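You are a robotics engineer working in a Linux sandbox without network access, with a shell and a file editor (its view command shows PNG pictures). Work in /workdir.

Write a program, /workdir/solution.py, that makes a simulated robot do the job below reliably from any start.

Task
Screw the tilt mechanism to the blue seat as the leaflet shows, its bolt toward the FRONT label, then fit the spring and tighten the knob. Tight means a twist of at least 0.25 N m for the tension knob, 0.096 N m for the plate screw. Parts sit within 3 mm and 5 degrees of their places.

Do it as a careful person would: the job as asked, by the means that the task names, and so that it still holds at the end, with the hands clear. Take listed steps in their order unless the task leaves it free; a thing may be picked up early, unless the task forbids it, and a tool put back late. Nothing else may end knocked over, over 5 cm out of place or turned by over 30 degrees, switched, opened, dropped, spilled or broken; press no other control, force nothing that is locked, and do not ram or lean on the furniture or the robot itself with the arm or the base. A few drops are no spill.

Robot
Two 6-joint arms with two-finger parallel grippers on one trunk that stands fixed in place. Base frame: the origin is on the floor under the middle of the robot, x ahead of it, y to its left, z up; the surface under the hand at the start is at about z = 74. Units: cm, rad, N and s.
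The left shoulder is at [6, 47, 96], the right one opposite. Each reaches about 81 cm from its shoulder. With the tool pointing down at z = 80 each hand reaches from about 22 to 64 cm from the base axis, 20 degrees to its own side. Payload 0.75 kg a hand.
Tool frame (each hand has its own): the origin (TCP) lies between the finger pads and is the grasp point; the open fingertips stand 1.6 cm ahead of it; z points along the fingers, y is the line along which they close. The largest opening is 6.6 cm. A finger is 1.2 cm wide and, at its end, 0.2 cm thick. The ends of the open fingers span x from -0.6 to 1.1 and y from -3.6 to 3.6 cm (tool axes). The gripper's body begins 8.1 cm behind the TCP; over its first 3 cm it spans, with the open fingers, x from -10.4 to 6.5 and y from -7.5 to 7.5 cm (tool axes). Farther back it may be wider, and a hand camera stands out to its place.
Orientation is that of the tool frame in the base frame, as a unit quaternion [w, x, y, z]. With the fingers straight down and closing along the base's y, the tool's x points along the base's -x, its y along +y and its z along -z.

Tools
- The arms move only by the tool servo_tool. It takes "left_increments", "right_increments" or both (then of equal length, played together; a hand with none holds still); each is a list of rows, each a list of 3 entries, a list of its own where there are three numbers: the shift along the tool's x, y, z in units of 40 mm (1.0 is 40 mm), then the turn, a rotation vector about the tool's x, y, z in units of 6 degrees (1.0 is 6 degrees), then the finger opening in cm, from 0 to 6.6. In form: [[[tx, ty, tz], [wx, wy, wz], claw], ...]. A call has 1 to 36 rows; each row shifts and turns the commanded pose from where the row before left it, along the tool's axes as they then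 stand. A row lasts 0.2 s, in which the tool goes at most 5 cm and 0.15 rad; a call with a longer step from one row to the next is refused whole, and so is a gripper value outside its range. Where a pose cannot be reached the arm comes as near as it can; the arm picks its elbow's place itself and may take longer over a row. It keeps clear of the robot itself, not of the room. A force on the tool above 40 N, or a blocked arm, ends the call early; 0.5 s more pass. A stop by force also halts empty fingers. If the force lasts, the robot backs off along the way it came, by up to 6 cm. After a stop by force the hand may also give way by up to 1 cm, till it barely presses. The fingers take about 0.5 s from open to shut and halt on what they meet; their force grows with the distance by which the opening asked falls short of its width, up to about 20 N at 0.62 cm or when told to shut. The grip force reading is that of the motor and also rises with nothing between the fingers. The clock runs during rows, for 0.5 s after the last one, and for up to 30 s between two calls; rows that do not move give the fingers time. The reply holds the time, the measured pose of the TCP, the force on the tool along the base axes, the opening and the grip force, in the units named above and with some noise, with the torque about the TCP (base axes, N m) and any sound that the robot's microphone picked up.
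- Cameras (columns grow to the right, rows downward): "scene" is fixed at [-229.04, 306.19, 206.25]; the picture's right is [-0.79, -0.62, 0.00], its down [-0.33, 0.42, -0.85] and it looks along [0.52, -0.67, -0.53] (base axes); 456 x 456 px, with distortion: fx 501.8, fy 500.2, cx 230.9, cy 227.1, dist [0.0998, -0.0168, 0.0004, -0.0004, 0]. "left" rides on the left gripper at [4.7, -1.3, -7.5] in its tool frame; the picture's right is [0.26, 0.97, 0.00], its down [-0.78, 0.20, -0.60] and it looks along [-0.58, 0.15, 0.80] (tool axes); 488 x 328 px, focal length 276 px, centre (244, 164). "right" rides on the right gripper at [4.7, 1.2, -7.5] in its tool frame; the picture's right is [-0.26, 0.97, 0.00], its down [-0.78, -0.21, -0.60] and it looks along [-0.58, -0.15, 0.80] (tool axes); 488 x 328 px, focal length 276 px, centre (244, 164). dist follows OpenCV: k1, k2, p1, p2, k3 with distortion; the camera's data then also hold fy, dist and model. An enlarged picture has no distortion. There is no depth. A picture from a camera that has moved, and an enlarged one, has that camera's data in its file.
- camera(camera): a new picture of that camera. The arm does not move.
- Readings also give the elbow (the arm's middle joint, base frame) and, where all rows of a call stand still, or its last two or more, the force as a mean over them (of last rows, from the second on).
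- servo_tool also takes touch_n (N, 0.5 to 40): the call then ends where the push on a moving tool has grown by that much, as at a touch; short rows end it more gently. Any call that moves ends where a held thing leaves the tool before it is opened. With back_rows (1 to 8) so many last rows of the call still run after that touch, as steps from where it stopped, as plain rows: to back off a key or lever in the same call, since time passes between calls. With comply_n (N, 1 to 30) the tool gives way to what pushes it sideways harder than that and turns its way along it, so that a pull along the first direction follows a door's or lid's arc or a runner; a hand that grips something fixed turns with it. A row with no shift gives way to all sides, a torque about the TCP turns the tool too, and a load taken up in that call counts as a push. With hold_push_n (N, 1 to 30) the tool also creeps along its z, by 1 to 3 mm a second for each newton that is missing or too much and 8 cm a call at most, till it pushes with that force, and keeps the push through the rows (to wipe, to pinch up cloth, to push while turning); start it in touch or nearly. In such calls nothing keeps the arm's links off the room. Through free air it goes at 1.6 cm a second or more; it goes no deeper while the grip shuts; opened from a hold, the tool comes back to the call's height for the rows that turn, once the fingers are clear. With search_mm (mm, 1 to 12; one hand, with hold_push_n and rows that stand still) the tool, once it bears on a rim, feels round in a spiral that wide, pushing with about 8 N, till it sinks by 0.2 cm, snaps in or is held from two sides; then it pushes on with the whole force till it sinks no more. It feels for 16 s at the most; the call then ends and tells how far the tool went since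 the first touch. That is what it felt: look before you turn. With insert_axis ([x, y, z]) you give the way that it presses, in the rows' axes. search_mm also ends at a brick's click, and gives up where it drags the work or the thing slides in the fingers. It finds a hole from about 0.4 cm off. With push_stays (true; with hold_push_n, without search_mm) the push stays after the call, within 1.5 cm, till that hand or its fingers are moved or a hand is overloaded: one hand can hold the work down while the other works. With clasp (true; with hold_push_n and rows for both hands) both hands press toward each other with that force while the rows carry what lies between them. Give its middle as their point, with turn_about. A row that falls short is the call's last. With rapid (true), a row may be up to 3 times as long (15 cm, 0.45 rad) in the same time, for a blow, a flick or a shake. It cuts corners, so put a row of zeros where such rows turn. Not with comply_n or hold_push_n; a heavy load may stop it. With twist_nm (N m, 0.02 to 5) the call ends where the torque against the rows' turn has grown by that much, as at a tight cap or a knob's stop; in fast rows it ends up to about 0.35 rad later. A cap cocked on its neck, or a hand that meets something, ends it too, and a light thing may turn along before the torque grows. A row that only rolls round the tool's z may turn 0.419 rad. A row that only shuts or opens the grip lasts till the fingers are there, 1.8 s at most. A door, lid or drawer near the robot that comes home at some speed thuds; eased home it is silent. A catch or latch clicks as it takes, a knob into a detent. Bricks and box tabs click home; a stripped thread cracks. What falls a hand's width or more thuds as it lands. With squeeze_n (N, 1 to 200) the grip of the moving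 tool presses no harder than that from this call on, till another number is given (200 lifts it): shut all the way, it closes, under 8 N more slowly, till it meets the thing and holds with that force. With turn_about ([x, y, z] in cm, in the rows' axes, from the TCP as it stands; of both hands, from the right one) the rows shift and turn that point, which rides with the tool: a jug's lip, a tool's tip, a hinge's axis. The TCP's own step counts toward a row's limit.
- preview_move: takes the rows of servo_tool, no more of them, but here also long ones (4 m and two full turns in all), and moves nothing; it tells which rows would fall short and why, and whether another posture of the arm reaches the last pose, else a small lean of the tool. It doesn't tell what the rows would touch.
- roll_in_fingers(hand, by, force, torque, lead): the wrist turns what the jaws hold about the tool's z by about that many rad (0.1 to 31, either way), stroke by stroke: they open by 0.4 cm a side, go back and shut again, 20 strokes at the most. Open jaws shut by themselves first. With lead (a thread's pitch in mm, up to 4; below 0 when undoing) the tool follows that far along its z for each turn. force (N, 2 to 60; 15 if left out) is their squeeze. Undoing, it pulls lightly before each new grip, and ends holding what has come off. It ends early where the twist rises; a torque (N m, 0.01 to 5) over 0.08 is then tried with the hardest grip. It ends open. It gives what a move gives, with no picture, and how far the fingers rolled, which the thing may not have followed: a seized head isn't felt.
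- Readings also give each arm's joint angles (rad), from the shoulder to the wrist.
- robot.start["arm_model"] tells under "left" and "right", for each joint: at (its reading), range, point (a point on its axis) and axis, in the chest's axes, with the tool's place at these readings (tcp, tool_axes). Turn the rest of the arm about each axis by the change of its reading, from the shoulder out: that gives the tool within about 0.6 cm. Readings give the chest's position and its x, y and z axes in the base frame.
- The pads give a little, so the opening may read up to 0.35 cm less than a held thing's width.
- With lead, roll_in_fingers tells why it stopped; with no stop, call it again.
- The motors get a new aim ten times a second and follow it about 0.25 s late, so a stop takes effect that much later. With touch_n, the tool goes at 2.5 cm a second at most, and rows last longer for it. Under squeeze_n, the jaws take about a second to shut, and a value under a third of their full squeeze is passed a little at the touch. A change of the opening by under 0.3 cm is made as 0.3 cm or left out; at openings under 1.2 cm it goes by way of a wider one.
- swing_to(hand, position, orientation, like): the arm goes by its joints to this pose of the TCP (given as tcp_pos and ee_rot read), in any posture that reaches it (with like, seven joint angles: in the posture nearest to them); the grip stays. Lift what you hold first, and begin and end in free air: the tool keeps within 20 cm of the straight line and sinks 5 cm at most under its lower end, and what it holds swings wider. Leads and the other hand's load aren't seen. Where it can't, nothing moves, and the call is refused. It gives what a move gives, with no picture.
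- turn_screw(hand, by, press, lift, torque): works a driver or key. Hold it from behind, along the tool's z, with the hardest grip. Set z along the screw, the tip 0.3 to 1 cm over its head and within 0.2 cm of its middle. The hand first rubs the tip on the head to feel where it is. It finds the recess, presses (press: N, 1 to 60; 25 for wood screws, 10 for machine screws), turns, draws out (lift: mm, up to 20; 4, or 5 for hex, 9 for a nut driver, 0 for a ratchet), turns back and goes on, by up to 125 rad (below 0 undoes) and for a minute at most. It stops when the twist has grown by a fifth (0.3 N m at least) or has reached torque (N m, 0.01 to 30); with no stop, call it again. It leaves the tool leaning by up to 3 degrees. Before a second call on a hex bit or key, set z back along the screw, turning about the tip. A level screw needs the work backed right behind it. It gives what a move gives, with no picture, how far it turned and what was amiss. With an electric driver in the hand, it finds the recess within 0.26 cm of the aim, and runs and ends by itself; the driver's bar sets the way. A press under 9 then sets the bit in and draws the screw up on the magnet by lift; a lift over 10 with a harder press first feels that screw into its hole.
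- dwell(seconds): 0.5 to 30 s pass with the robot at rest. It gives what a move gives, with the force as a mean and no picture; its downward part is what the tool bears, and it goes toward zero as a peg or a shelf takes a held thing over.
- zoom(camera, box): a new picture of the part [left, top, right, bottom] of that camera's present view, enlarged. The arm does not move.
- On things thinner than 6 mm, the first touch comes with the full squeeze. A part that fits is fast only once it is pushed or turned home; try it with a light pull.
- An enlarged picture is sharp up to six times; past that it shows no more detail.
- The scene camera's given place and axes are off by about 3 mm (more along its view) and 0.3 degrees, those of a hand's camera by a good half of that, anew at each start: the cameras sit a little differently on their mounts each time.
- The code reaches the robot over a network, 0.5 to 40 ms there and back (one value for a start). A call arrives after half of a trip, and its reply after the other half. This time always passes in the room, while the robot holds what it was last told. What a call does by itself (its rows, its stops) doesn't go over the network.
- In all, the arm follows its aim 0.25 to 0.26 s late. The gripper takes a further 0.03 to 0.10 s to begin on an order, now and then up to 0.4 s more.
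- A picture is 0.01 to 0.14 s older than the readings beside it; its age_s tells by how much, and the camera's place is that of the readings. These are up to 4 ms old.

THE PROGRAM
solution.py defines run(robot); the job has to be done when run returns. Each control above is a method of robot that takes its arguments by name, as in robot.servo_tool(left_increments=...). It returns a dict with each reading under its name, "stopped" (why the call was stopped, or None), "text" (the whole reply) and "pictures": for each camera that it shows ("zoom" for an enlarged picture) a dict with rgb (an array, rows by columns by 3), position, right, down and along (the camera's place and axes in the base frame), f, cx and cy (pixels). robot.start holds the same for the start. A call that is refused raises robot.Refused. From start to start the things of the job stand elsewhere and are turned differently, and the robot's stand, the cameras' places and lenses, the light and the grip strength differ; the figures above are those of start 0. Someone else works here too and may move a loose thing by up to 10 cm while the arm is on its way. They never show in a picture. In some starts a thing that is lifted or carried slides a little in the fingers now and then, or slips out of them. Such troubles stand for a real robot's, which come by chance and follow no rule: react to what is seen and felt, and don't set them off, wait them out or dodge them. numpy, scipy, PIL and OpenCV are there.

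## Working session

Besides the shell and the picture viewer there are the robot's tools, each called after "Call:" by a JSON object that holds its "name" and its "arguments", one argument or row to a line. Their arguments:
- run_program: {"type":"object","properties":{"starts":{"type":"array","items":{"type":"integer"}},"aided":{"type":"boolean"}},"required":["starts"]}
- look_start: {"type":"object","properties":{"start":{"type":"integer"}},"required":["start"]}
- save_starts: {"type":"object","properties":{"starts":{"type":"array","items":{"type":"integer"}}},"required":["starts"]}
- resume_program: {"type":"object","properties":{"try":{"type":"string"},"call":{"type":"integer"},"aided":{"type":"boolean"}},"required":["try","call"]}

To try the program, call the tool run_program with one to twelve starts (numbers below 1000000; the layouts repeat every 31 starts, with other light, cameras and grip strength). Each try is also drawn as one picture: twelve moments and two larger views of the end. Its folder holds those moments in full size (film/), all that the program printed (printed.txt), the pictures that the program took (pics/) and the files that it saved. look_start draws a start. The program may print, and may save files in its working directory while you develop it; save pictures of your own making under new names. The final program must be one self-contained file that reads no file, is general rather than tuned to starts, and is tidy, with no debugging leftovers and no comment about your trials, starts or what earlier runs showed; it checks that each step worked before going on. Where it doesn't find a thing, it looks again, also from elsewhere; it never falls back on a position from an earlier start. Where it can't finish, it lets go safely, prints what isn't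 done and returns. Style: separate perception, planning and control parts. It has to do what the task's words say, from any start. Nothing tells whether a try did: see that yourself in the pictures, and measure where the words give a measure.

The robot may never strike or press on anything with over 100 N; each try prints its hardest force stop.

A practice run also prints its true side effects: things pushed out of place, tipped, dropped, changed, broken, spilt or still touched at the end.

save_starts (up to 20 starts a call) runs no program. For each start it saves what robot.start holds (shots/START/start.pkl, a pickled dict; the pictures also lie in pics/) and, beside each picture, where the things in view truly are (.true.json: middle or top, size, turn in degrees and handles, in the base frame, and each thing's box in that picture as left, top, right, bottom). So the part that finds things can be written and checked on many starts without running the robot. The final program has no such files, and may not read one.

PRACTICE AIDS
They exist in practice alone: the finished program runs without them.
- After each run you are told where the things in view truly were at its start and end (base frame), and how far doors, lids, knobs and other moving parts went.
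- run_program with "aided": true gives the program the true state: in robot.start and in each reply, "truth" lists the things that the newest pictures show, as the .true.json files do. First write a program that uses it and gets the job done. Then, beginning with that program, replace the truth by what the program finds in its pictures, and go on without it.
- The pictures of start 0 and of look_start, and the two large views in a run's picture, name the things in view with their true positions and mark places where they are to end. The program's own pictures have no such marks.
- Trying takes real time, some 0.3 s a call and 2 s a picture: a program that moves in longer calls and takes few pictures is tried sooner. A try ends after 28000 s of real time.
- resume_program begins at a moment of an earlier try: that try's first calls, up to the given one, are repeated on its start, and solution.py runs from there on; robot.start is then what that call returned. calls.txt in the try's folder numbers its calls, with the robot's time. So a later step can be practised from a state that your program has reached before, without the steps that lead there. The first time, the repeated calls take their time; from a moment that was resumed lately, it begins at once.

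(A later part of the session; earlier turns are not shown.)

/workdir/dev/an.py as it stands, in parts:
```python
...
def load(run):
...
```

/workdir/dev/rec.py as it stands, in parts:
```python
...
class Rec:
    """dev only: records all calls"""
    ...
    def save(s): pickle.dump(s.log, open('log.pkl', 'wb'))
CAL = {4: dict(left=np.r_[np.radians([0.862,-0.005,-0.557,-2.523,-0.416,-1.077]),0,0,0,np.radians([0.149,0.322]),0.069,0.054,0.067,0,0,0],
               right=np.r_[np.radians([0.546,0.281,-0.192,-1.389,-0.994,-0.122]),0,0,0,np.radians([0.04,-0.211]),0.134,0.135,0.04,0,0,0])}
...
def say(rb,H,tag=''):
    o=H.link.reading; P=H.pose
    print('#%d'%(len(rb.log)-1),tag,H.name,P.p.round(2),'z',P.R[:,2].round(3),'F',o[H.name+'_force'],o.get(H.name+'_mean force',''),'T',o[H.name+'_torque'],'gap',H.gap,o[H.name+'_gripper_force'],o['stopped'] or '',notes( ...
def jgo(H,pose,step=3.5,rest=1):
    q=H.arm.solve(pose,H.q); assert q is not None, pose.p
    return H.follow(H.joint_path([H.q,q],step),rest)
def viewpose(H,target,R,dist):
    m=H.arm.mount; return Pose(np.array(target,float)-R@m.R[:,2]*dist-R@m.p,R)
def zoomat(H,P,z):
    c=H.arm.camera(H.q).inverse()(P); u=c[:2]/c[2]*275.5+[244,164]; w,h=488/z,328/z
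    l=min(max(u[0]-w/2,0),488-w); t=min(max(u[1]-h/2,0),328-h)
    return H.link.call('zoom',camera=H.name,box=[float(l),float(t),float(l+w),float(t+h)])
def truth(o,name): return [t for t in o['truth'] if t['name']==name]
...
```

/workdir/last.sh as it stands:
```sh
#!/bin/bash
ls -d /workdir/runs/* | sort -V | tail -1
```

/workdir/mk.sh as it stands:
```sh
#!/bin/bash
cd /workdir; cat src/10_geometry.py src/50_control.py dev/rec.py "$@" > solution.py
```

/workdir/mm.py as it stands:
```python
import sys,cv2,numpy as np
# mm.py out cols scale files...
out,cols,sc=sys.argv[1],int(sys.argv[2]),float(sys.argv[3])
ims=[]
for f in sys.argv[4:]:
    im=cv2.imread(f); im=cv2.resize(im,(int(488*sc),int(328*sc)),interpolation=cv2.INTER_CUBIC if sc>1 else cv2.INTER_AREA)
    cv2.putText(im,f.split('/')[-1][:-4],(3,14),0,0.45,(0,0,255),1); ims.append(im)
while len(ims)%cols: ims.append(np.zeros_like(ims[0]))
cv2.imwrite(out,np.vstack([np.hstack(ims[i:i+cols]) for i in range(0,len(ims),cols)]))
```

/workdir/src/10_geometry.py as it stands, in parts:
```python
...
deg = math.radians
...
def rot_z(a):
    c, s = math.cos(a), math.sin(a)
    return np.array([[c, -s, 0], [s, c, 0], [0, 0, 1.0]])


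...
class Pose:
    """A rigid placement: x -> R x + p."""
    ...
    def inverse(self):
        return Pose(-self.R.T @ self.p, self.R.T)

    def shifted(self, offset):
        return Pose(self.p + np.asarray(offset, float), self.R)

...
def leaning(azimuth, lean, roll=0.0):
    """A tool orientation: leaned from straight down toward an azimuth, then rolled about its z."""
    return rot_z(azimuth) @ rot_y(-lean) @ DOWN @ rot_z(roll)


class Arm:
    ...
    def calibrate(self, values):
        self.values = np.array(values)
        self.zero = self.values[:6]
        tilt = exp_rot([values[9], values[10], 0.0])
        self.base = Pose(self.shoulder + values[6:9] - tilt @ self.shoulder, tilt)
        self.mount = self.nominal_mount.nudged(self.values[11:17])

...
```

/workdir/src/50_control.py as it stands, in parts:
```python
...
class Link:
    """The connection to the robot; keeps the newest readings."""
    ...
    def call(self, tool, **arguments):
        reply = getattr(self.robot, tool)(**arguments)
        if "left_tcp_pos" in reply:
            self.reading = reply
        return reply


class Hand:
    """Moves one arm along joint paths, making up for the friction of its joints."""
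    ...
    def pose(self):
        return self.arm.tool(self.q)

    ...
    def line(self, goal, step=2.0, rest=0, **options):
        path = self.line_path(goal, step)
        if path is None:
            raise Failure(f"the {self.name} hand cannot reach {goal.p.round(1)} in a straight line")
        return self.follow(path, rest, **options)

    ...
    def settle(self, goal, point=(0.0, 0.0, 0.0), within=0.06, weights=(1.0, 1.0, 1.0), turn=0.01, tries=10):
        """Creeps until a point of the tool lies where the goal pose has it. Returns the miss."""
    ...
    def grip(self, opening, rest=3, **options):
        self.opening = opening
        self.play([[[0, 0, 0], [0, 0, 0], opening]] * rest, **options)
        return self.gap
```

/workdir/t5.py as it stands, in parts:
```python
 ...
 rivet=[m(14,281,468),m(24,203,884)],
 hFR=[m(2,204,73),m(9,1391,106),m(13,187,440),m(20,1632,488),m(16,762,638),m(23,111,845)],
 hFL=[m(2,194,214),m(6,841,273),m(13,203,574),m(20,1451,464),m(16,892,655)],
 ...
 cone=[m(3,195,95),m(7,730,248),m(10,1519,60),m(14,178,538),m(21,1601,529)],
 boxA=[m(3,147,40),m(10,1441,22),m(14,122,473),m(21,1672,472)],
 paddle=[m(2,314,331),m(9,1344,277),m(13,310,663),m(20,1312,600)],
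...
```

View /workdir/m1.png

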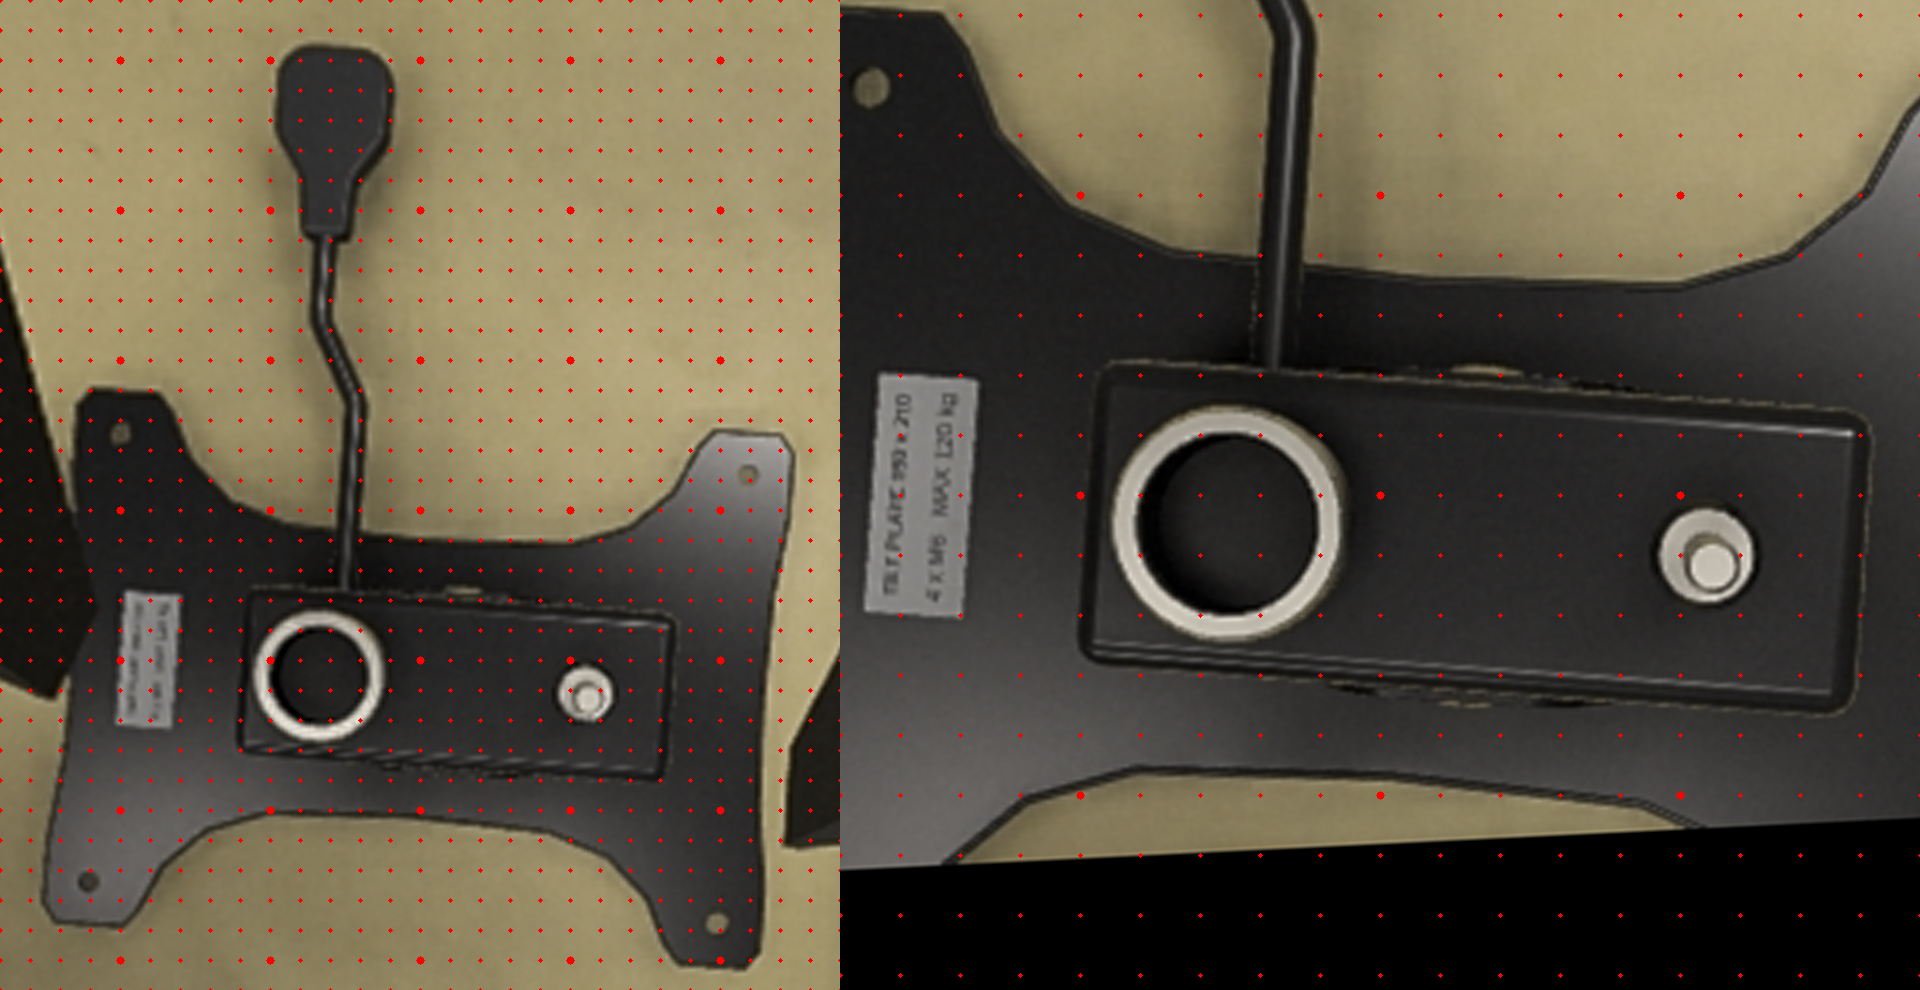

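```bash
cd /workdir && sed -i 's/m(9,1391,106)/m(9,1532,41)/; s/m(10,1441,22),//' t5.py && python t5.py; P=runs/009_start4/pics; python mm.py m2.png 4 1.0 $P/029_right.png $P/030_zoom.png $P/033_right.png $P/034_zoom.png $P/036_right.png $P/037_zoom.png $P/040_right.png $P/041_zoom.png $P/043_right.png $P/044_zoom.png $P/047_right.png $P/048_zoom.png $P/050_right.png $P/051_zoom.png
```

```text
bolt_top [39.336 30.866 83.756] [0.5, 0.6, 0.4, 0.5, 0.3]
ring [38.321 38.513 79.077] [0.6, 1.3, 0.6, 0.6, 1.1, 1.1, 2.4]
rivet [36.012 34.454 76.415] [0.3, 0.4]
hFR [32.432 24.984 74.123] [0.5, 1.3, 1.7, 1.1, 2.8, 1.5]
hFL [47.44  26.866 74.111] [0.8, 0.5, 1.0, 0.2, 0.6]
hRR [29.866 45.804 74.106] [0.4, 0.7, 0.4, 0.3, 1.5]
hRL [44.611 47.621 74.233] [0.7, 0.6, 1.3, 0.2, 1.8, 3.7]
cone [39.365 30.837 78.542] [0.8, 0.8, 1.1, 0.4, 0.8]
boxA [37.319 28.07  77.669] [1.0, 0.9, 2.1]
paddle [57.72  42.337 76.3  ] [2.0, 4.2, 2.4, 1.0]
[38.587 36.319 74.   ] -82.60663568314246
bolt_top [5.504 0.041 9.756]
ring [-2.211  0.018  5.077]
rivet [ 1.518 -2.794  2.415]
hFR [10.448 -7.562  0.123]
hFL [10.513  7.562  0.111]
hRR [-10.528  -7.428   0.106]
hRL [-10.433   7.428   0.233]
cone [5.536 0.066 4.542]
boxA [ 8.017 -2.319  3.669]
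paddle [-3.507 19.748  2.3  ]
```

View /workdir/m1.png

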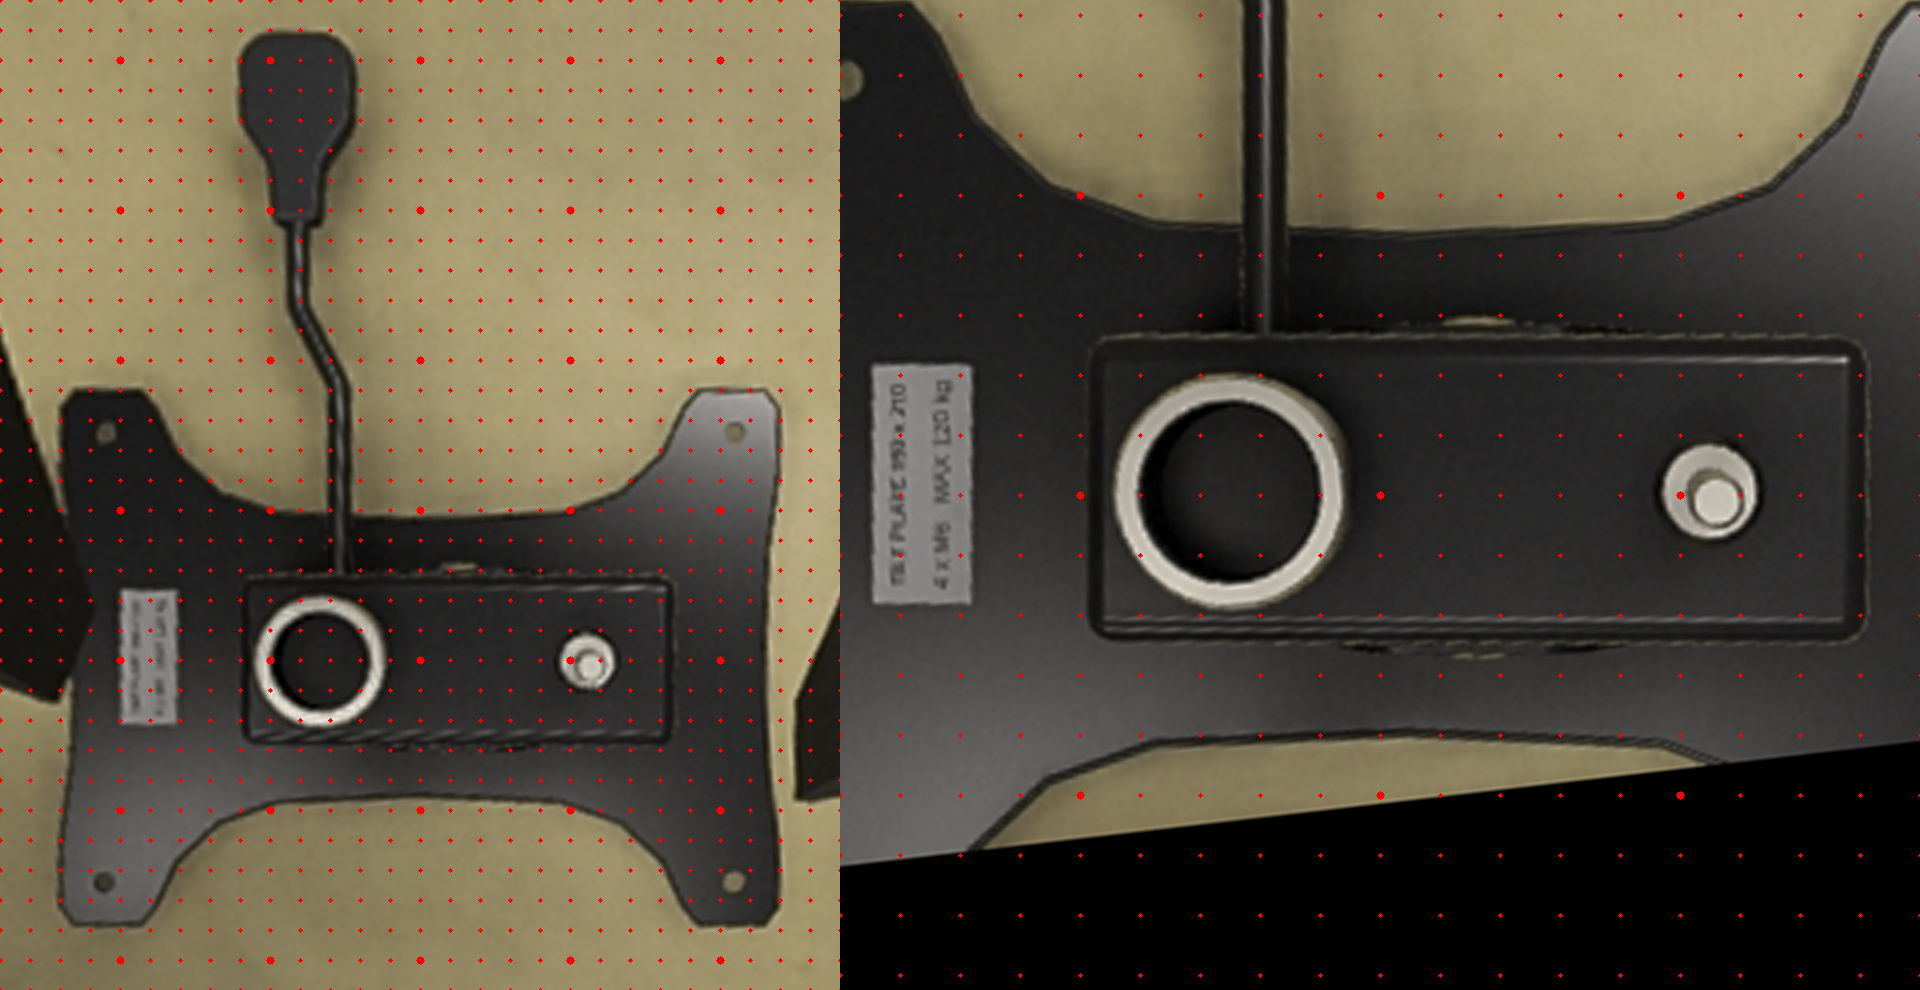

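View /workdir/m2.png

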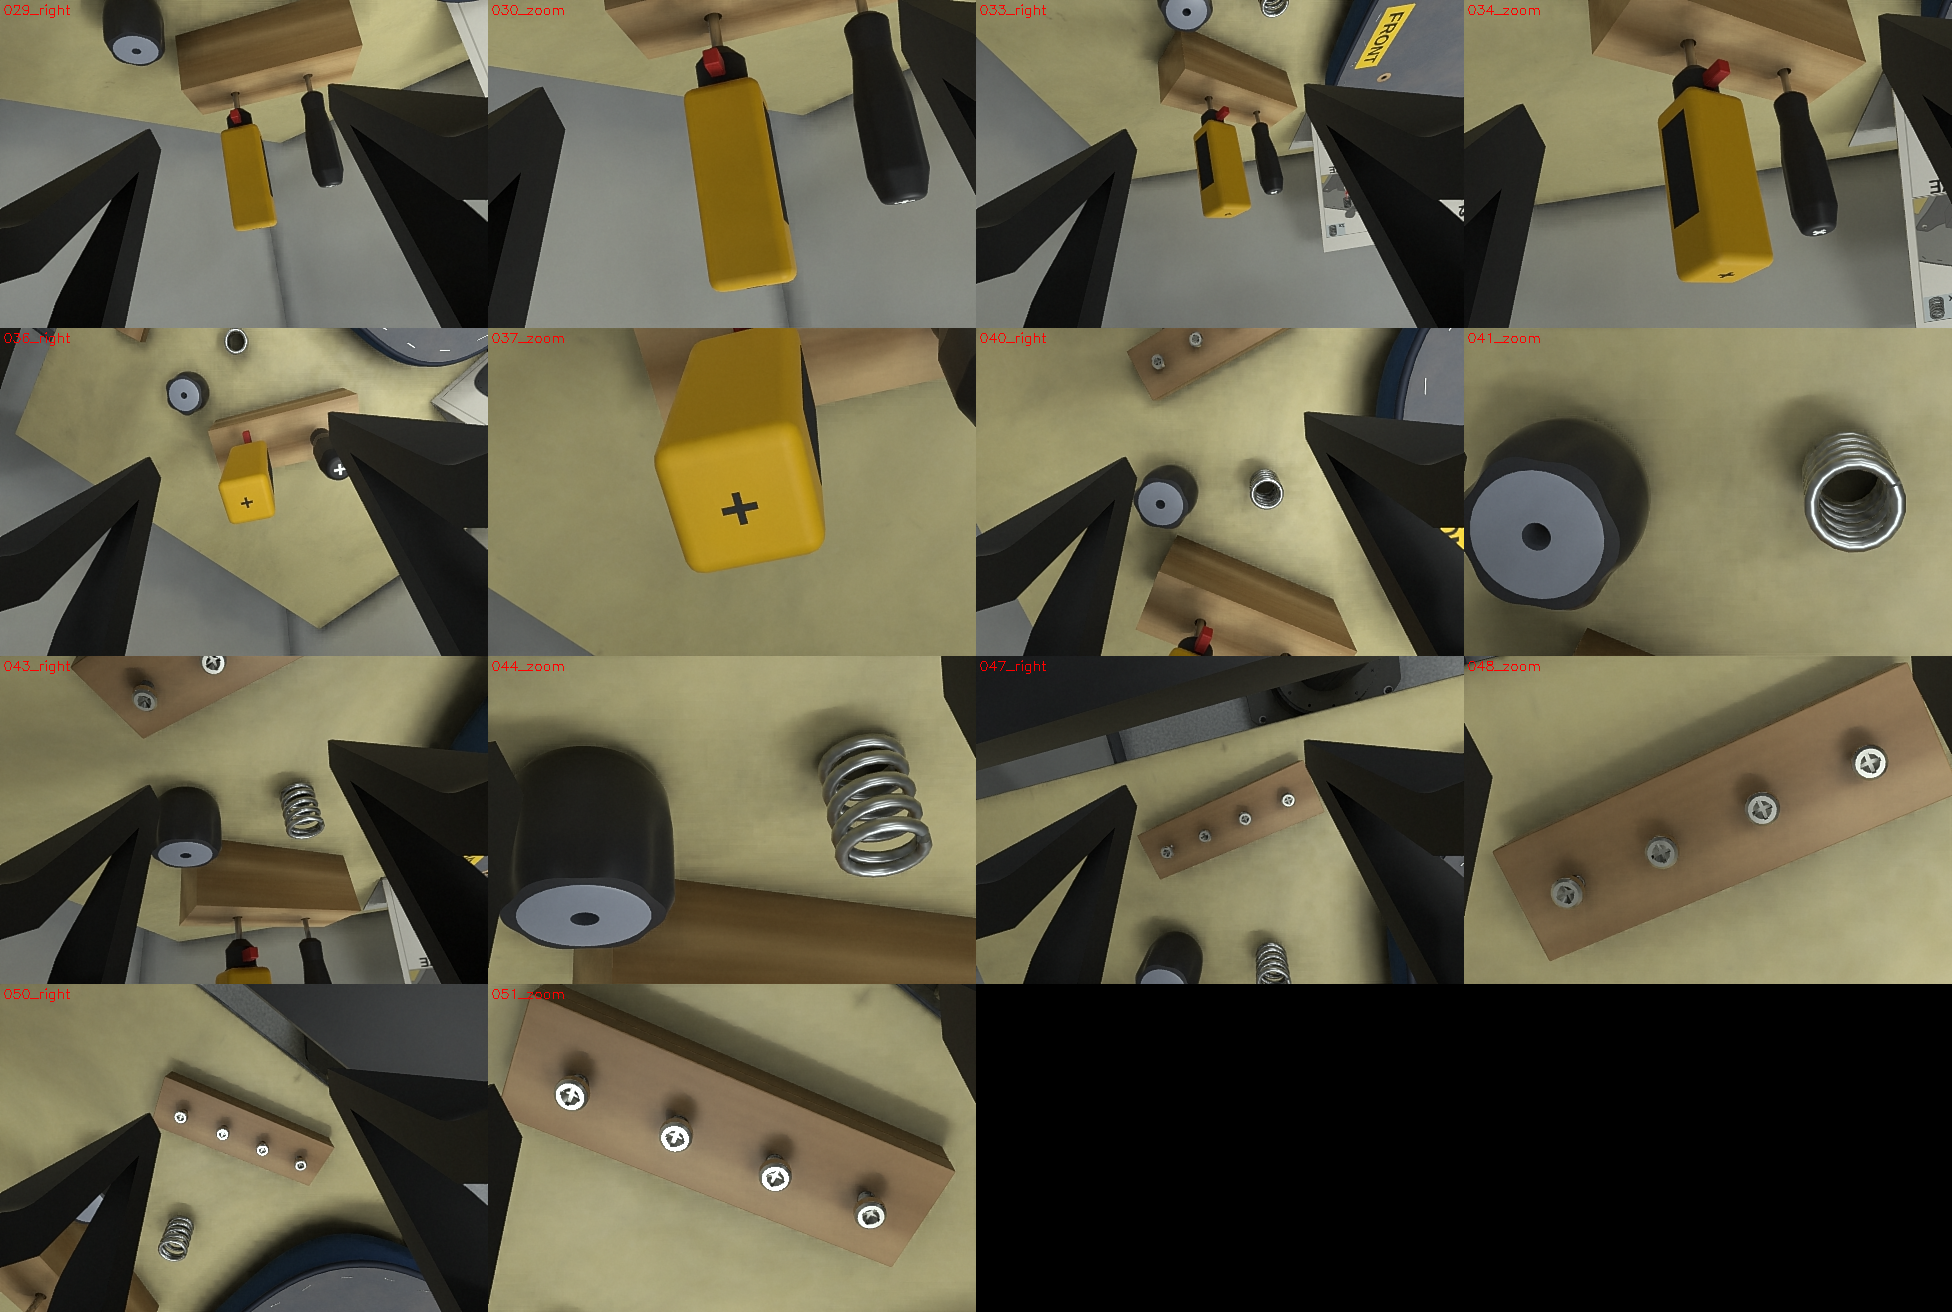

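```bash
cd /workdir && cat tab2.py; python tab2.py
```

```text
import json,pickle
for s in range(34):
    t=json.load(open(f'shots/{s}/pics/000_scene.true.json'))['things']
    d=pickle.load(open(f'shots/{s}/start.pkl','rb'))
    g={x['name']:x for x in t}
    def f(n):
        x=g.get(n)
        return '%5.1f %5.1f %4d'%(x['centre'][0],x['centre'][1],x['yaw']) if x else ' '*16
    print('%2d'%s,'|'.join(f(n) for n in ['blue typist seat','tilt mechanism','tension spring','tension knob','screw block','electric cross screwdriver','leaflet']), [x['now'] for x in t if 'way bar' in x['name']], g['blue typist seat']['size'], set(g)-{'blue typist seat','tilt mechanism','tension spring','tension knob','screw block','electric cross screwdriver','leaflet','plate screw','cross screwdriver','tool block','electric cross screwdriver shaft'}-{k for k in g if 'way bar' in k})
 0  47.0   3.5  -90| 47.9  42.5 -103|                | 41.6 -31.6  -64| 32.9 -28.9  -84| 53.2 -35.9 -114|                 [0.5] [36.0, 38.0, 5.8] set()
 1  60.9   6.3  -92| 54.2  43.3  -78| 52.6 -24.7 -123| 51.4 -33.5  -80| 42.2 -23.7  -80| 63.4 -35.3  -79|                 [0.5] [36.0, 38.0, 5.8] set()
 2  52.2   5.0   93| 53.1  44.4  -20| 49.4 -20.3  -72| 43.7 -30.5  -48| 33.9 -26.8  -93| 63.5 -34.6  -89|                 [0.5] [36.0, 38.0, 5.8] set()
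 3  56.9   4.7  -90| 55.3  44.5    8| 57.0 -18.2  -67| 61.0 -26.9  -73| 44.3 -28.6  -88| 74.5 -33.5  -72|                 [0.5] [36.0, 38.0, 5.8] set()
 4  45.4   1.0  -89| 43.5  37.0  -83| 40.5 -26.6  -73| 39.0 -35.8  -82| 26.7 -27.7  -78| 50.1 -34.8 -127|                 [0.5] [36.0, 38.0, 5.8] set()
 5  46.4   5.0  -91| 47.5  38.5  -96| 47.2 -16.9   78| 35.9 -35.6  -99|                | 56.6 -32.3  -98|                 [0.5] [36.0, 38.0, 5.8] set()
 6  50.8   4.8  -89| 52.9  41.7  -98| 50.5 -23.8 -104| 47.9 -33.3 -115| 34.1 -24.3  -91| 65.2 -31.0  -61|                 [0.5] [36.0, 38.0, 5.8] set()
 7  50.7   5.0  -94| 47.8  43.4 -103| 47.3 -17.9   22| 43.3 -29.0  -97| 31.8 -23.6 -107| 57.8 -32.0 -103|                 [0.5] [36.0, 38.0, 5.8] set()
 8  41.3  -1.5  -93| 46.1  38.0  -72| 37.7 -23.9  -92| 37.1 -34.1   41| 26.6 -33.6  -78| 46.6 -41.3  -93| 77.0   3.8  -94 [0.5] [36.0, 38.0, 5.8] set()
 9  49.0   4.3  -95| 42.6  39.8  -93| 40.1 -22.6  -92| 42.0 -35.6  -94| 29.9 -27.0  -88| 52.8 -34.0 -103|                 [0.5] [36.0, 38.0, 5.8] set()
10  52.8   0.0  -90| 58.6  37.8  -89| 48.1 -24.0  -89| 46.4 -35.4  -99| 36.2 -28.0 -103| 57.8 -36.0 -125|                 [0.5] [36.0, 38.0, 5.8] set()
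11  42.5   0.9  -89| 42.6  37.6  -80| 42.8 -20.6  -96| 37.1 -38.1  -93| 28.0 -33.2  -94| 57.9 -33.7  -93| 74.9 -12.3  -92 [0.5] [36.0, 38.0, 5.8] set()
12  46.4   2.3  -92| 45.5  37.2  -86| 38.7 -21.8  -93| 39.8 -32.4 -102| 31.3 -29.7  -83| 56.1 -34.7  -72|                 [0.5] [36.0, 38.0, 5.8] set()
13  52.8   0.7  -86| 55.2  38.3 -101| 50.5 -31.0 -112| 46.8 -38.8  -57| 37.0 -31.5 -104| 65.4 -35.1  -80|                 [0.5] [36.0, 38.0, 5.8] set()
14  52.8   2.0  -89| 50.5  40.3  -94| 40.7 -20.5  111| 45.9 -32.6  -81| 34.1 -25.8  -91| 59.2 -32.2  -89|                 [0.5] [36.0, 38.0, 5.8] set()
15  48.5   3.4  -94| 43.2  41.1  -79| 38.9 -25.4   91| 42.7 -35.9  -84| 33.2 -29.0  -93| 56.0 -34.9 -100|                 [0.5] [36.0, 38.0, 5.8] set()
16  42.4   4.2  -95| 42.3  39.7  -94| 33.5 -25.5  109| 35.3 -36.0  -17|                | 49.0 -36.8  -98|                 [0.5] [36.0, 38.0, 5.8] set()
17  50.3   4.7  -85| 45.1  42.1  -95| 46.4 -26.5  -86| 47.3 -36.1  -67|                | 58.0 -34.4 -102|                 [0.5] [36.0, 38.0, 5.8] set()
18  49.4   6.2  -92| 48.1  43.6  -94| 41.7 -19.0 -112| 38.3 -33.2   80| 29.8 -27.2  -83| 53.3 -31.6 -118|                 [0.5] [36.0, 38.0, 5.8] set()
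19  57.7   4.4  -85| 64.0  40.3  -82| 50.5 -25.8  -64| 60.6 -25.2 -128| 43.4 -31.8  -83| 72.4 -33.2 -115|                 [0.5] [36.0, 38.0, 5.8] set()
20  46.1  -0.4  -92| 48.2  37.9  -73| 41.1 -27.0 -112| 40.8 -36.1  -89| 32.1 -29.2  -72| 53.0 -35.6 -126|                 [0.5] [36.0, 38.0, 5.8] set()
21  47.7   3.7  -94| 46.6  40.4  -85| 51.2 -21.6  -99| 42.3 -28.3   -7| 31.2 -29.2  -82| 63.5 -31.7 -110|                 [0.5] [36.0, 38.0, 5.8] set()
22  42.8  -1.5  -96| 48.8  36.5 -111| 32.2 -26.6 -133| 33.2 -36.2 -166| 25.2 -31.5  -93| 45.9 -40.2 -122|                 [0.5] [36.0, 38.0, 5.8] set()
23  48.7   3.2  -90| 54.5  40.8  -94|                | 42.3 -36.6  123| 30.8 -26.0 -101| 67.3 -31.3  -62|                 [0.5] [36.0, 38.0, 5.8] set()
24  47.9   5.2  -86| 51.3  41.7  -92| 41.0 -24.4 -107| 39.1 -34.5   20| 30.7 -30.4  -92| 51.7 -34.3 -106|                 [0.5] [36.0, 38.0, 5.8] set()
25  57.1   0.2  -90| 57.8  36.0  -85|                | 48.7 -38.1  103| 35.4 -27.7  -81| 60.7 -38.0 -105|                 [0.5] [36.0, 38.0, 5.8] set()
26  47.7   3.4  -90| 43.6  42.2  -75|                | 41.3 -33.3  -97| 32.7 -29.3  -80| 60.0 -33.7 -123|                 [0.5] [36.0, 38.0, 5.8] set()
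27  52.5   4.2  -89| 51.3  40.2 -100| 38.8 -18.0  -86|                | 37.1 -30.0  -74| 64.2 -33.7 -112|                 [0.5] [36.0, 38.0, 5.8] set()
28  41.7   5.9  -88| 39.3  39.1  -93| 35.3 -19.9 -123| 38.9 -27.5  -76|                | 50.4 -29.6  -78| 75.6  12.6  -91 [0.5] [36.0, 38.0, 5.8] set()
29  57.8   6.2  -89| 62.6  42.6  -94| 48.7 -24.7  -83| 55.4 -28.6   82| 40.1 -30.7 -101| 69.7 -29.7 -112|                 [0.5] [36.0, 38.0, 5.8] set()
30  48.5   4.8  -96| 45.8  42.6  -96| 40.2 -22.1 -112| 45.4 -30.0 -149| 32.1 -25.8 -106| 57.8 -36.2  -81|                 [0.5] [36.0, 38.0, 5.8] set()
31  47.0   3.5  -90| 47.9  42.5 -103| 50.9 -18.2 -159| 41.6 -31.6  -64| 32.8 -28.9  -84| 53.1 -35.9 -114|                 [0.5] [36.0, 38.0, 5.8] set()
32  60.9   6.4  -92| 54.2  43.3  -78| 52.6 -24.7 -123| 51.4 -33.5  -80| 42.2 -23.6  -80| 63.4 -35.2  -79|                 [0.5] [36.0, 38.0, 5.8] set()
33  52.2   5.0   93| 53.1  44.4  -20| 49.4 -20.3  -72| 43.7 -30.5  -48| 33.9 -26.8  -93| 63.5 -34.6  -89|                 [0.5] [36.0, 38.0, 5.8] set()
```

```bash
cd /workdir && cat >> dev/rec.py <<'EOF'
def setup(robot,s=4):
    rb=Rec(robot); link=Link(rb); L,R=Hand(link,'left'),Hand(link,'right')
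    L.arm.calibrate(CAL[s]['left']); R.arm.calibrate(CAL[s]['right'])
    return rb,link,L,R
def tr(o,*names):
    for t in o.get('truth',[]):
        if any(n in t['name'] for n in names): print('   ',{k:v for k,v in t.items() if k not in('box','size')})
EOF
cat > dev/e8.py <<'EOF'
def run(robot):
    rb,link,L,R=setup(robot)
    try:
        M=Pose([38.587,36.319,74.],rot_z(deg(-82.6)))
        s=truth(robot.start,'blue typist seat')[0]; print(s)
        S=Pose([s['centre'][0]+0.3,s['centre'][1],79.8],rot_z(s['yaw']))
        G=Pose([0.3,0,2.4],leaning(0,deg(35)))
        g=M@G; jgo(L,g.shifted([0,0,10])); say(rb,L,'above')
        L.line(g.shifted([0,0,4])); L.settle(g.shifted([0,0,4]),within=0.12,tries=3); say(rb,L)
        link.call('camera',camera='left')
        L.line(g,1.0); say(rb,L,'down'); print(g.p)
        L.grip(0); say(rb,L,'grip'); link.call('camera',camera='left')
        G=M.inverse()@L.pose; print(G.p)
        L.line(L.pose.shifted([0,0,4]),1.0,rest=3); say(rb,L,'lift'); tr(link.call('camera',camera='left'),'mech')
        L.line(L.pose.shifted([0,0,8]),2.0,rest=3); say(rb,L,'lift'); tr(link.call('camera',camera='left'),'mech')
        g=S@G; jgo(L,g.shifted([0,0,5]),2.5); say(rb,L,'over'); tr(link.call('camera',camera='left'),'mech')
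        L.line(g.shifted([0,0,1.5]),1.0); say(rb,L); print(g.p)
        jgo(R,viewpose(R,S.p,leaning(deg(40),deg(10)),36)); tr(link.call('camera',camera='right'),'mech')
        L.settle(g.shifted([0,0,1.0]),within=0.08,tries=6); say(rb,L); tr(link.call('camera',camera='right'),'mech')
        L.line(L.pose.shifted([0,0,-1.5]),0.3,rest=3); say(rb,L); tr(link.call('camera',camera='right'),'mech')
        L.grip(6.6); say(rb,L)
        L.line(L.pose.shifted([0,0,10])); tr(link.call('camera',camera='right'),'mech','seat')
        for a in (-1,1):
            for b in (-1,1): zoomat(R,S([a*10.5,b*7.5,0]),6)
        link.call('camera',camera='scene')
    finally:
        rb.save()
EOF
./mk.sh dev/e8.py
```

```text
(no output)
```

Call:
{"name": "run_program", "arguments": {
  "starts": [4],
  "aided": true
}}

```text
start 4: the program ran to its end; ended at 31 s after 32 calls; force stops 0; side effects: none; picture: runs/012_start4/film.png
truly, at the start (base frame, cm): blue typist seat middle [45.4, 1.0, 76.9], turned -89.0 degrees; tilt mechanism middle [43.5, 37.0, 78.9], turned -83.0 degrees; tension spring middle [40.5, -26.6, 76.0], turned -73.0 degrees; tension knob middle [39.0, -35.8, 76.4], turned -82.0 degrees; electric cross screwdriver middle [50.1, -34.8, 89.9], turned -127.0 degrees; way bar (green end pushed in: it drives in; red: o middle [49.7, -34.5, 84.8], slid to 0.5 (shut -0.5, open 0.5); cross screwdriver middle [55.2, -28.2, 84.1], turned -127.0 degrees; screw block middle [26.7, -27.7, 75.0], turned -78.0 degrees; tool block middle [52.7, -31.5, 77.5], turned -127.0 degrees
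truly, at the end (base frame, cm): blue typist seat middle [45.4, 1.0, 76.9], turned -89.0 degrees; tilt mechanism middle [43.2, 37.3, 78.9], turned -83.0 degrees; tension spring middle [40.5, -26.6, 76.0], turned -73.0 degrees; tension knob middle [39.0, -35.8, 76.4], turned -82.0 degrees; screw block middle [26.7, -27.7, 75.0], turned -78.0 degrees; leaflet middle [76.6, 5.3, 87.3], turned -92.0 degrees; electric cross screwdriver middle [50.1, -34.8, 89.9], turned -127.0 degrees; tool block middle [52.7, -31.5, 77.5], turned -127.0 degrees
truly, parts that move: way bar (green end pushed in: it drives in; red: o slides from -5 (shut) to 5 (open) mm: 5 at the start, 5 to 5 on the way, 5 at the end
-0.808] F [3.5, 0.7, -1.8]  T [-0.01, 0.03, -0.05] gap 6.6 0.1  
#2  left [38.59 35.95 80.34] z [ 0.07  -0.57  -0.818] F [-0.4, 0.3, 1.3]  T [-0.03, 0.03, -0.07] gap 6.6 0.1  
#4 down left [38.69 36.11 76.5 ] z [ 0.073 -0.568 -0.82 ] F [-2.0, 0.4, 1.6]  T [-0.03, 0.05, -0.06] gap 6.6 0.0  
[38.626 36.021 76.4  ]
#5 grip left [38.75 36.08 76.46] z [ 0.075 -0.568 -0.82 ] F [-4.8, 0.2, 3.5] [-3.9, 0.19, 3.28] T [-0.16, -0.14, 0.18] gap 5.57 32.9  
[0.258 0.135 2.463]
#7 lift left [38.46 36.25 79.88] z [ 0.06  -0.559 -0.827] F [3.8, 0.7, -13.7] [3.23, 0.14, -13.72] T [0.07, 0.11, -0.03] gap 5.57 33.0  
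    {'name': 'tilt mechanism', 'centre': [43.3, 37.1, 82.3], 'yaw': -83.0, 'tilt': 1, 'foot_top_z': [77.1, 87.4]}
#9 lift left [38.57 36.2  88.68] z [ 0.077 -0.564 -0.822] F [-0.1, 0.5, -1.1] [-0.28, -0.21, -4.2] T [-0.02, -0.05, 0.0] gap 0.0 25.6 stopped in row 7 (left hand): the held thing left the tool; the commanded pose is now the measured one ['heard: thud', 'stopped in row 7 (left hand): the held thing left the tool; the commanded pose is now the measured one']
    {'name': 'tilt mechanism', 'centre': [43.2, 37.3, 78.9], 'yaw': -83.0, 'tilt': 0, 'foot_top_z': [74.0, 83.8]}
#11 over left [45.77  1.01 85.79] z [ 0.275 -0.474 -0.836] F [-2.8, 2.5, 1.5]  T [0.0, 0.12, -0.04] gap 0.0 26.1  
    {'name': 'tilt mechanism', 'centre': [43.2, 37.3, 78.9], 'yaw': -83.0, 'tilt': 0, 'foot_top_z': [74.0, 83.8]}
#13  left [45.99  0.94 83.93] z [ 0.294 -0.496 -0.817] F [0.7, -1.3, 0.6]  T [0.1, 0.06, -0.04] gap 0.0 25.7  
[45.948  0.847 82.263]
    {'name': 'tilt mechanism', 'centre': [43.2, 37.3, 78.9], 'yaw': -83.0, 'tilt': 0, 'foot_top_z': [74.0, 83.8]}
#21  left [45.86  0.74 83.23] z [ 0.293 -0.501 -0.814] F [-1.0, 1.4, 1.4]  T [0.05, 0.03, -0.06] gap 0.0 26.1  
    {'name': 'tilt mechanism', 'centre': [43.2, 37.3, 78.9], 'yaw': -83.0, 'tilt': 0, 'foot_top_z': [74.0, 83.8]}
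#23  left [46.11  0.63 82.06] z [ 0.304 -0.503 -0.809] F [-0.4, 0.5, 1.6] [-0.11, 0.25, 1.27] T [0.07, 0.04, -0.04] gap 0.0 25.9  
    {'name': 'tilt mechanism', 'centre': [43.2, 37.3, 78.9], 'yaw': -83.0, 'tilt': 0, 'foot_top_z': [74.0, 83.8]}
#25  left [46.13  0.57 82.03] z [ 0.306 -0.506 -0.807] F [0.6, -0.1, 2.1] [-0.36, 0.39, 1.31] T [0.05, 0.06, -0.03] gap 6.6 0.0  
    {'name': 'blue typist seat', 'centre': [45.4, 1.0, 76.9], 'yaw': -89.0, 'tilt': 0, 'foot_top_z': [74.0, 79.8]}
    {'name': 'tilt mechanism', 'centre': [43.2, 37.3, 78.9], 'yaw': -83.0, 'tilt': 0, 'foot_top_z': [74.0, 83.8]}
```

```bash
cd /workdir && R=$(./last.sh); cat $R/calls.txt | head -20; ls $R/pics | grep png; P=$R/pics; python mm.py m1.png 2 1.5 $(ls $P/*_left.png | sed -n 2,5p); python - <<EOF
import pickle
L=pickle.load(open('$R/log.pkl','rb'))
for i in (5,7,9): print(L[i][1]); print(L[i][2]['text'])
EOF
```

```text
1 4.4 s servo_tool
2 5.5 s servo_tool
3 5.5 s camera
4 6.8 s servo_tool
5 8.2 s servo_tool
6 8.2 s camera
7 10.1 s servo_tool
8 10.1 s camera
9 12.0 s servo_tool
10 12.0 s camera
11 16.3 s servo_tool
12 16.4 s camera
13 17.6 s servo_tool
14 20.3 s servo_tool
15 20.3 s camera
16 21.3 s servo_tool
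17 22.2 s servo_tool
18 23.1 s servo_tool
19 24.0 s servo_tool
20 24.9 s servo_tool
000_left.png
000_right.png
000_scene.png
004_left.png
007_left.png
009_left.png
012_left.png
014_left.png
018_right.png
026_right.png
028_right.png
032_right.png
033_zoom.png
034_zoom.png
035_zoom.png
036_zoom.png
037_scene.png
{'left_increments': [[[0, 0, 0], [0, 0, 0], 0], [[0, 0, 0], [0, 0, 0], 0], [[0, 0, 0], [0, 0, 0], 0]]}
t: 8.2
left_tcp_pos: [38.97, 36.25, 76.84]
left_ee_rot: [0.235, 0.6, 0.736, -0.207]
left_force: [-4.8, 0.2, 3.5]
left_mean force: [-3.9, 0.19, 3.28]
left_torque: [-0.16, -0.14, 0.18]
left_finger_gap: 5.57
left_gripper_force: 32.9
left_joint angles: [-0.031, 0.461, 0.0, 2.257, 1.157, 0.698, -2.416]
left_elbow: [24.59, 47.59, 120.2]
right_tcp_pos: [36.23, -32.42, 106.08]
right_ee_rot: [-0.006, -0.001, 1.0, -0.003]
right_force: [-0.1, 0.0, 1.2]
right_mean force: [0.48, 0.37, 0.69]
right_torque: [-0.05, 0.03, -0.01]
right_finger_gap: 6.6
right_gripper_force: 0.2
right_joint angles: [0.449, -0.07, 0.0, 1.651, 0.002, 1.574, 0.445]
right_elbow: [9.49, -45.3, 126.31]
left joints allow a turn about the tool's z of: [0.524, -5.411]
chest position: [-0.01, -0.03, 95.99]
chest axes: [[1.0, 0.0, 0.0001], [0.0, 1.0, 0.0], [-0.0001, 0.0, 1.0]]
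head pan, tilt: [0.127, 0.901]
{'left_increments': [[[-0.26571317950820905, -0.036648609287221134, -0.34114684398362627], [-0.048122697865707637, -0.05118353918757793, 0.09901779599669569], 0], [[-0.15017260984600078, -0.01066085478778156, -0.19898695832689484], [0.0073102249115478656, -0.007702717064085523, 0.0036952531889880955], 0], [[-0.15033426272643524, -0.010694631326025217, -0.1988392533998038], [0.007439889088803018, -0.007684161338355475, 0.00407208731088197], 0], [[-0.17357379091619585, 0.046890602325223796, -0.2139732323308543], [-0.035283598368540114, -0.01626456793905079, 0.0366313271327584], 0], [[0, 0, 0], [0, 0, 0], 0], [[0, 0, 0], [0, 0, 0], 0], [[0, 0, 0], [0, 0, 0], 0]]}
t: 10.1
left_tcp_pos: [38.62, 36.35, 80.26]
left_ee_rot: [0.227, 0.602, 0.736, -0.21]
left_force: [3.8, 0.7, -13.7]
left_mean force: [3.23, 0.14, -13.72]
left_torque: [0.07, 0.11, -0.03]
left_finger_gap: 5.57
left_gripper_force: 33.0
left_joint angles: [-0.031, 0.344, 0.0, 2.262, 1.018, 0.754, -2.246]
left_elbow: [21.68, 47.51, 122.19]
right_tcp_pos: [36.23, -32.42, 106.07]
right_ee_rot: [-0.006, -0.001, 1.0, -0.003]
right_force: [0.6, 0.3, 0.7]
right_mean force: [0.31, 0.36, 0.46]
right_torque: [-0.04, 0.04, 0.03]
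right_finger_gap: 6.6
right_gripper_force: 0.0
right_joint angles: [0.449, -0.07, 0.0, 1.651, 0.002, 1.574, 0.445]
right_elbow: [9.49, -45.3, 126.31]
left joints allow a turn about the tool's z of: [0.698, -5.236]
chest position: [0.01, -0.02, 95.99]
chest axes: [[1.0, 0.0, -0.0001], [0.0, 1.0, -0.0001], [0.0001, 0.0001, 1.0]]
head pan, tilt: [0.127, 0.901]
{'left_increments': [[[-0.31504197393796396, 0.016475262124339807, -0.4162071382110497], [-0.0177998462224303, -0.021263948946128614, 0.03426945046080578], 0], [[-0.2986998570424184, -0.025719053480507625, -0.4038211840724131], [0.015398171258350244, -0.014528781313576293, 0.011702215014733291], 0], [[-0.29905699428772614, -0.026016151349631755, -0.4033897312809209], [0.015694924158061563, -0.013879827544289092, 0.013186894498794581], 0], [[-0.29928889200386966, -0.026260150784171543, -0.40299864237928773], [0.01593146031570401, -0.01301279486022046, 0.014573462409695157], 0], [[0, 0, 0], [0, 0, 0], 0], [[0, 0, 0], [0, 0, 0], 0], [[0, 0, 0], [0, 0, 0], 0]]}
t: 12.0
left_tcp_pos: [38.65, 36.2, 89.09]
left_ee_rot: [0.237, 0.606, 0.73, -0.21]
left_force: [-0.1, 0.5, -1.1]
left_mean force: [-0.28, -0.21, -4.2]
left_torque: [-0.02, -0.05, 0.0]
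left_finger_gap: 0.0
left_gripper_force: 25.6
left_joint angles: [-0.033, 0.091, 0.0, 2.22, 0.833, 0.935, -1.969]
left_elbow: [14.69, 47.3, 125.29]
right_tcp_pos: [36.23, -32.42, 106.07]
right_ee_rot: [-0.006, -0.001, 1.0, -0.003]
right_force: [0.0, 0.3, 0.3]
right_mean force: [0.75, 0.28, 0.15]
right_torque: [-0.04, 0.02, -0.04]
right_finger_gap: 6.6
right_gripper_force: 0.1
right_joint angles: [0.449, -0.07, 0.0, 1.651, 0.002, 1.574, 0.445]
right_elbow: [9.49, -45.3, 126.31]
left joints allow a turn about the tool's z of: [1.047, -4.887]
chest position: [0.0, -0.03, 95.99]
chest axes: [[1.0, 0.0, 0.0], [0.0, 1.0, 0.0], [0.0, 0.0, 1.0]]
head pan, tilt: [0.127, 0.901]
heard: thud
stopped in row 7 (left hand): the held thing left the tool; the commanded pose is now the measured one
```

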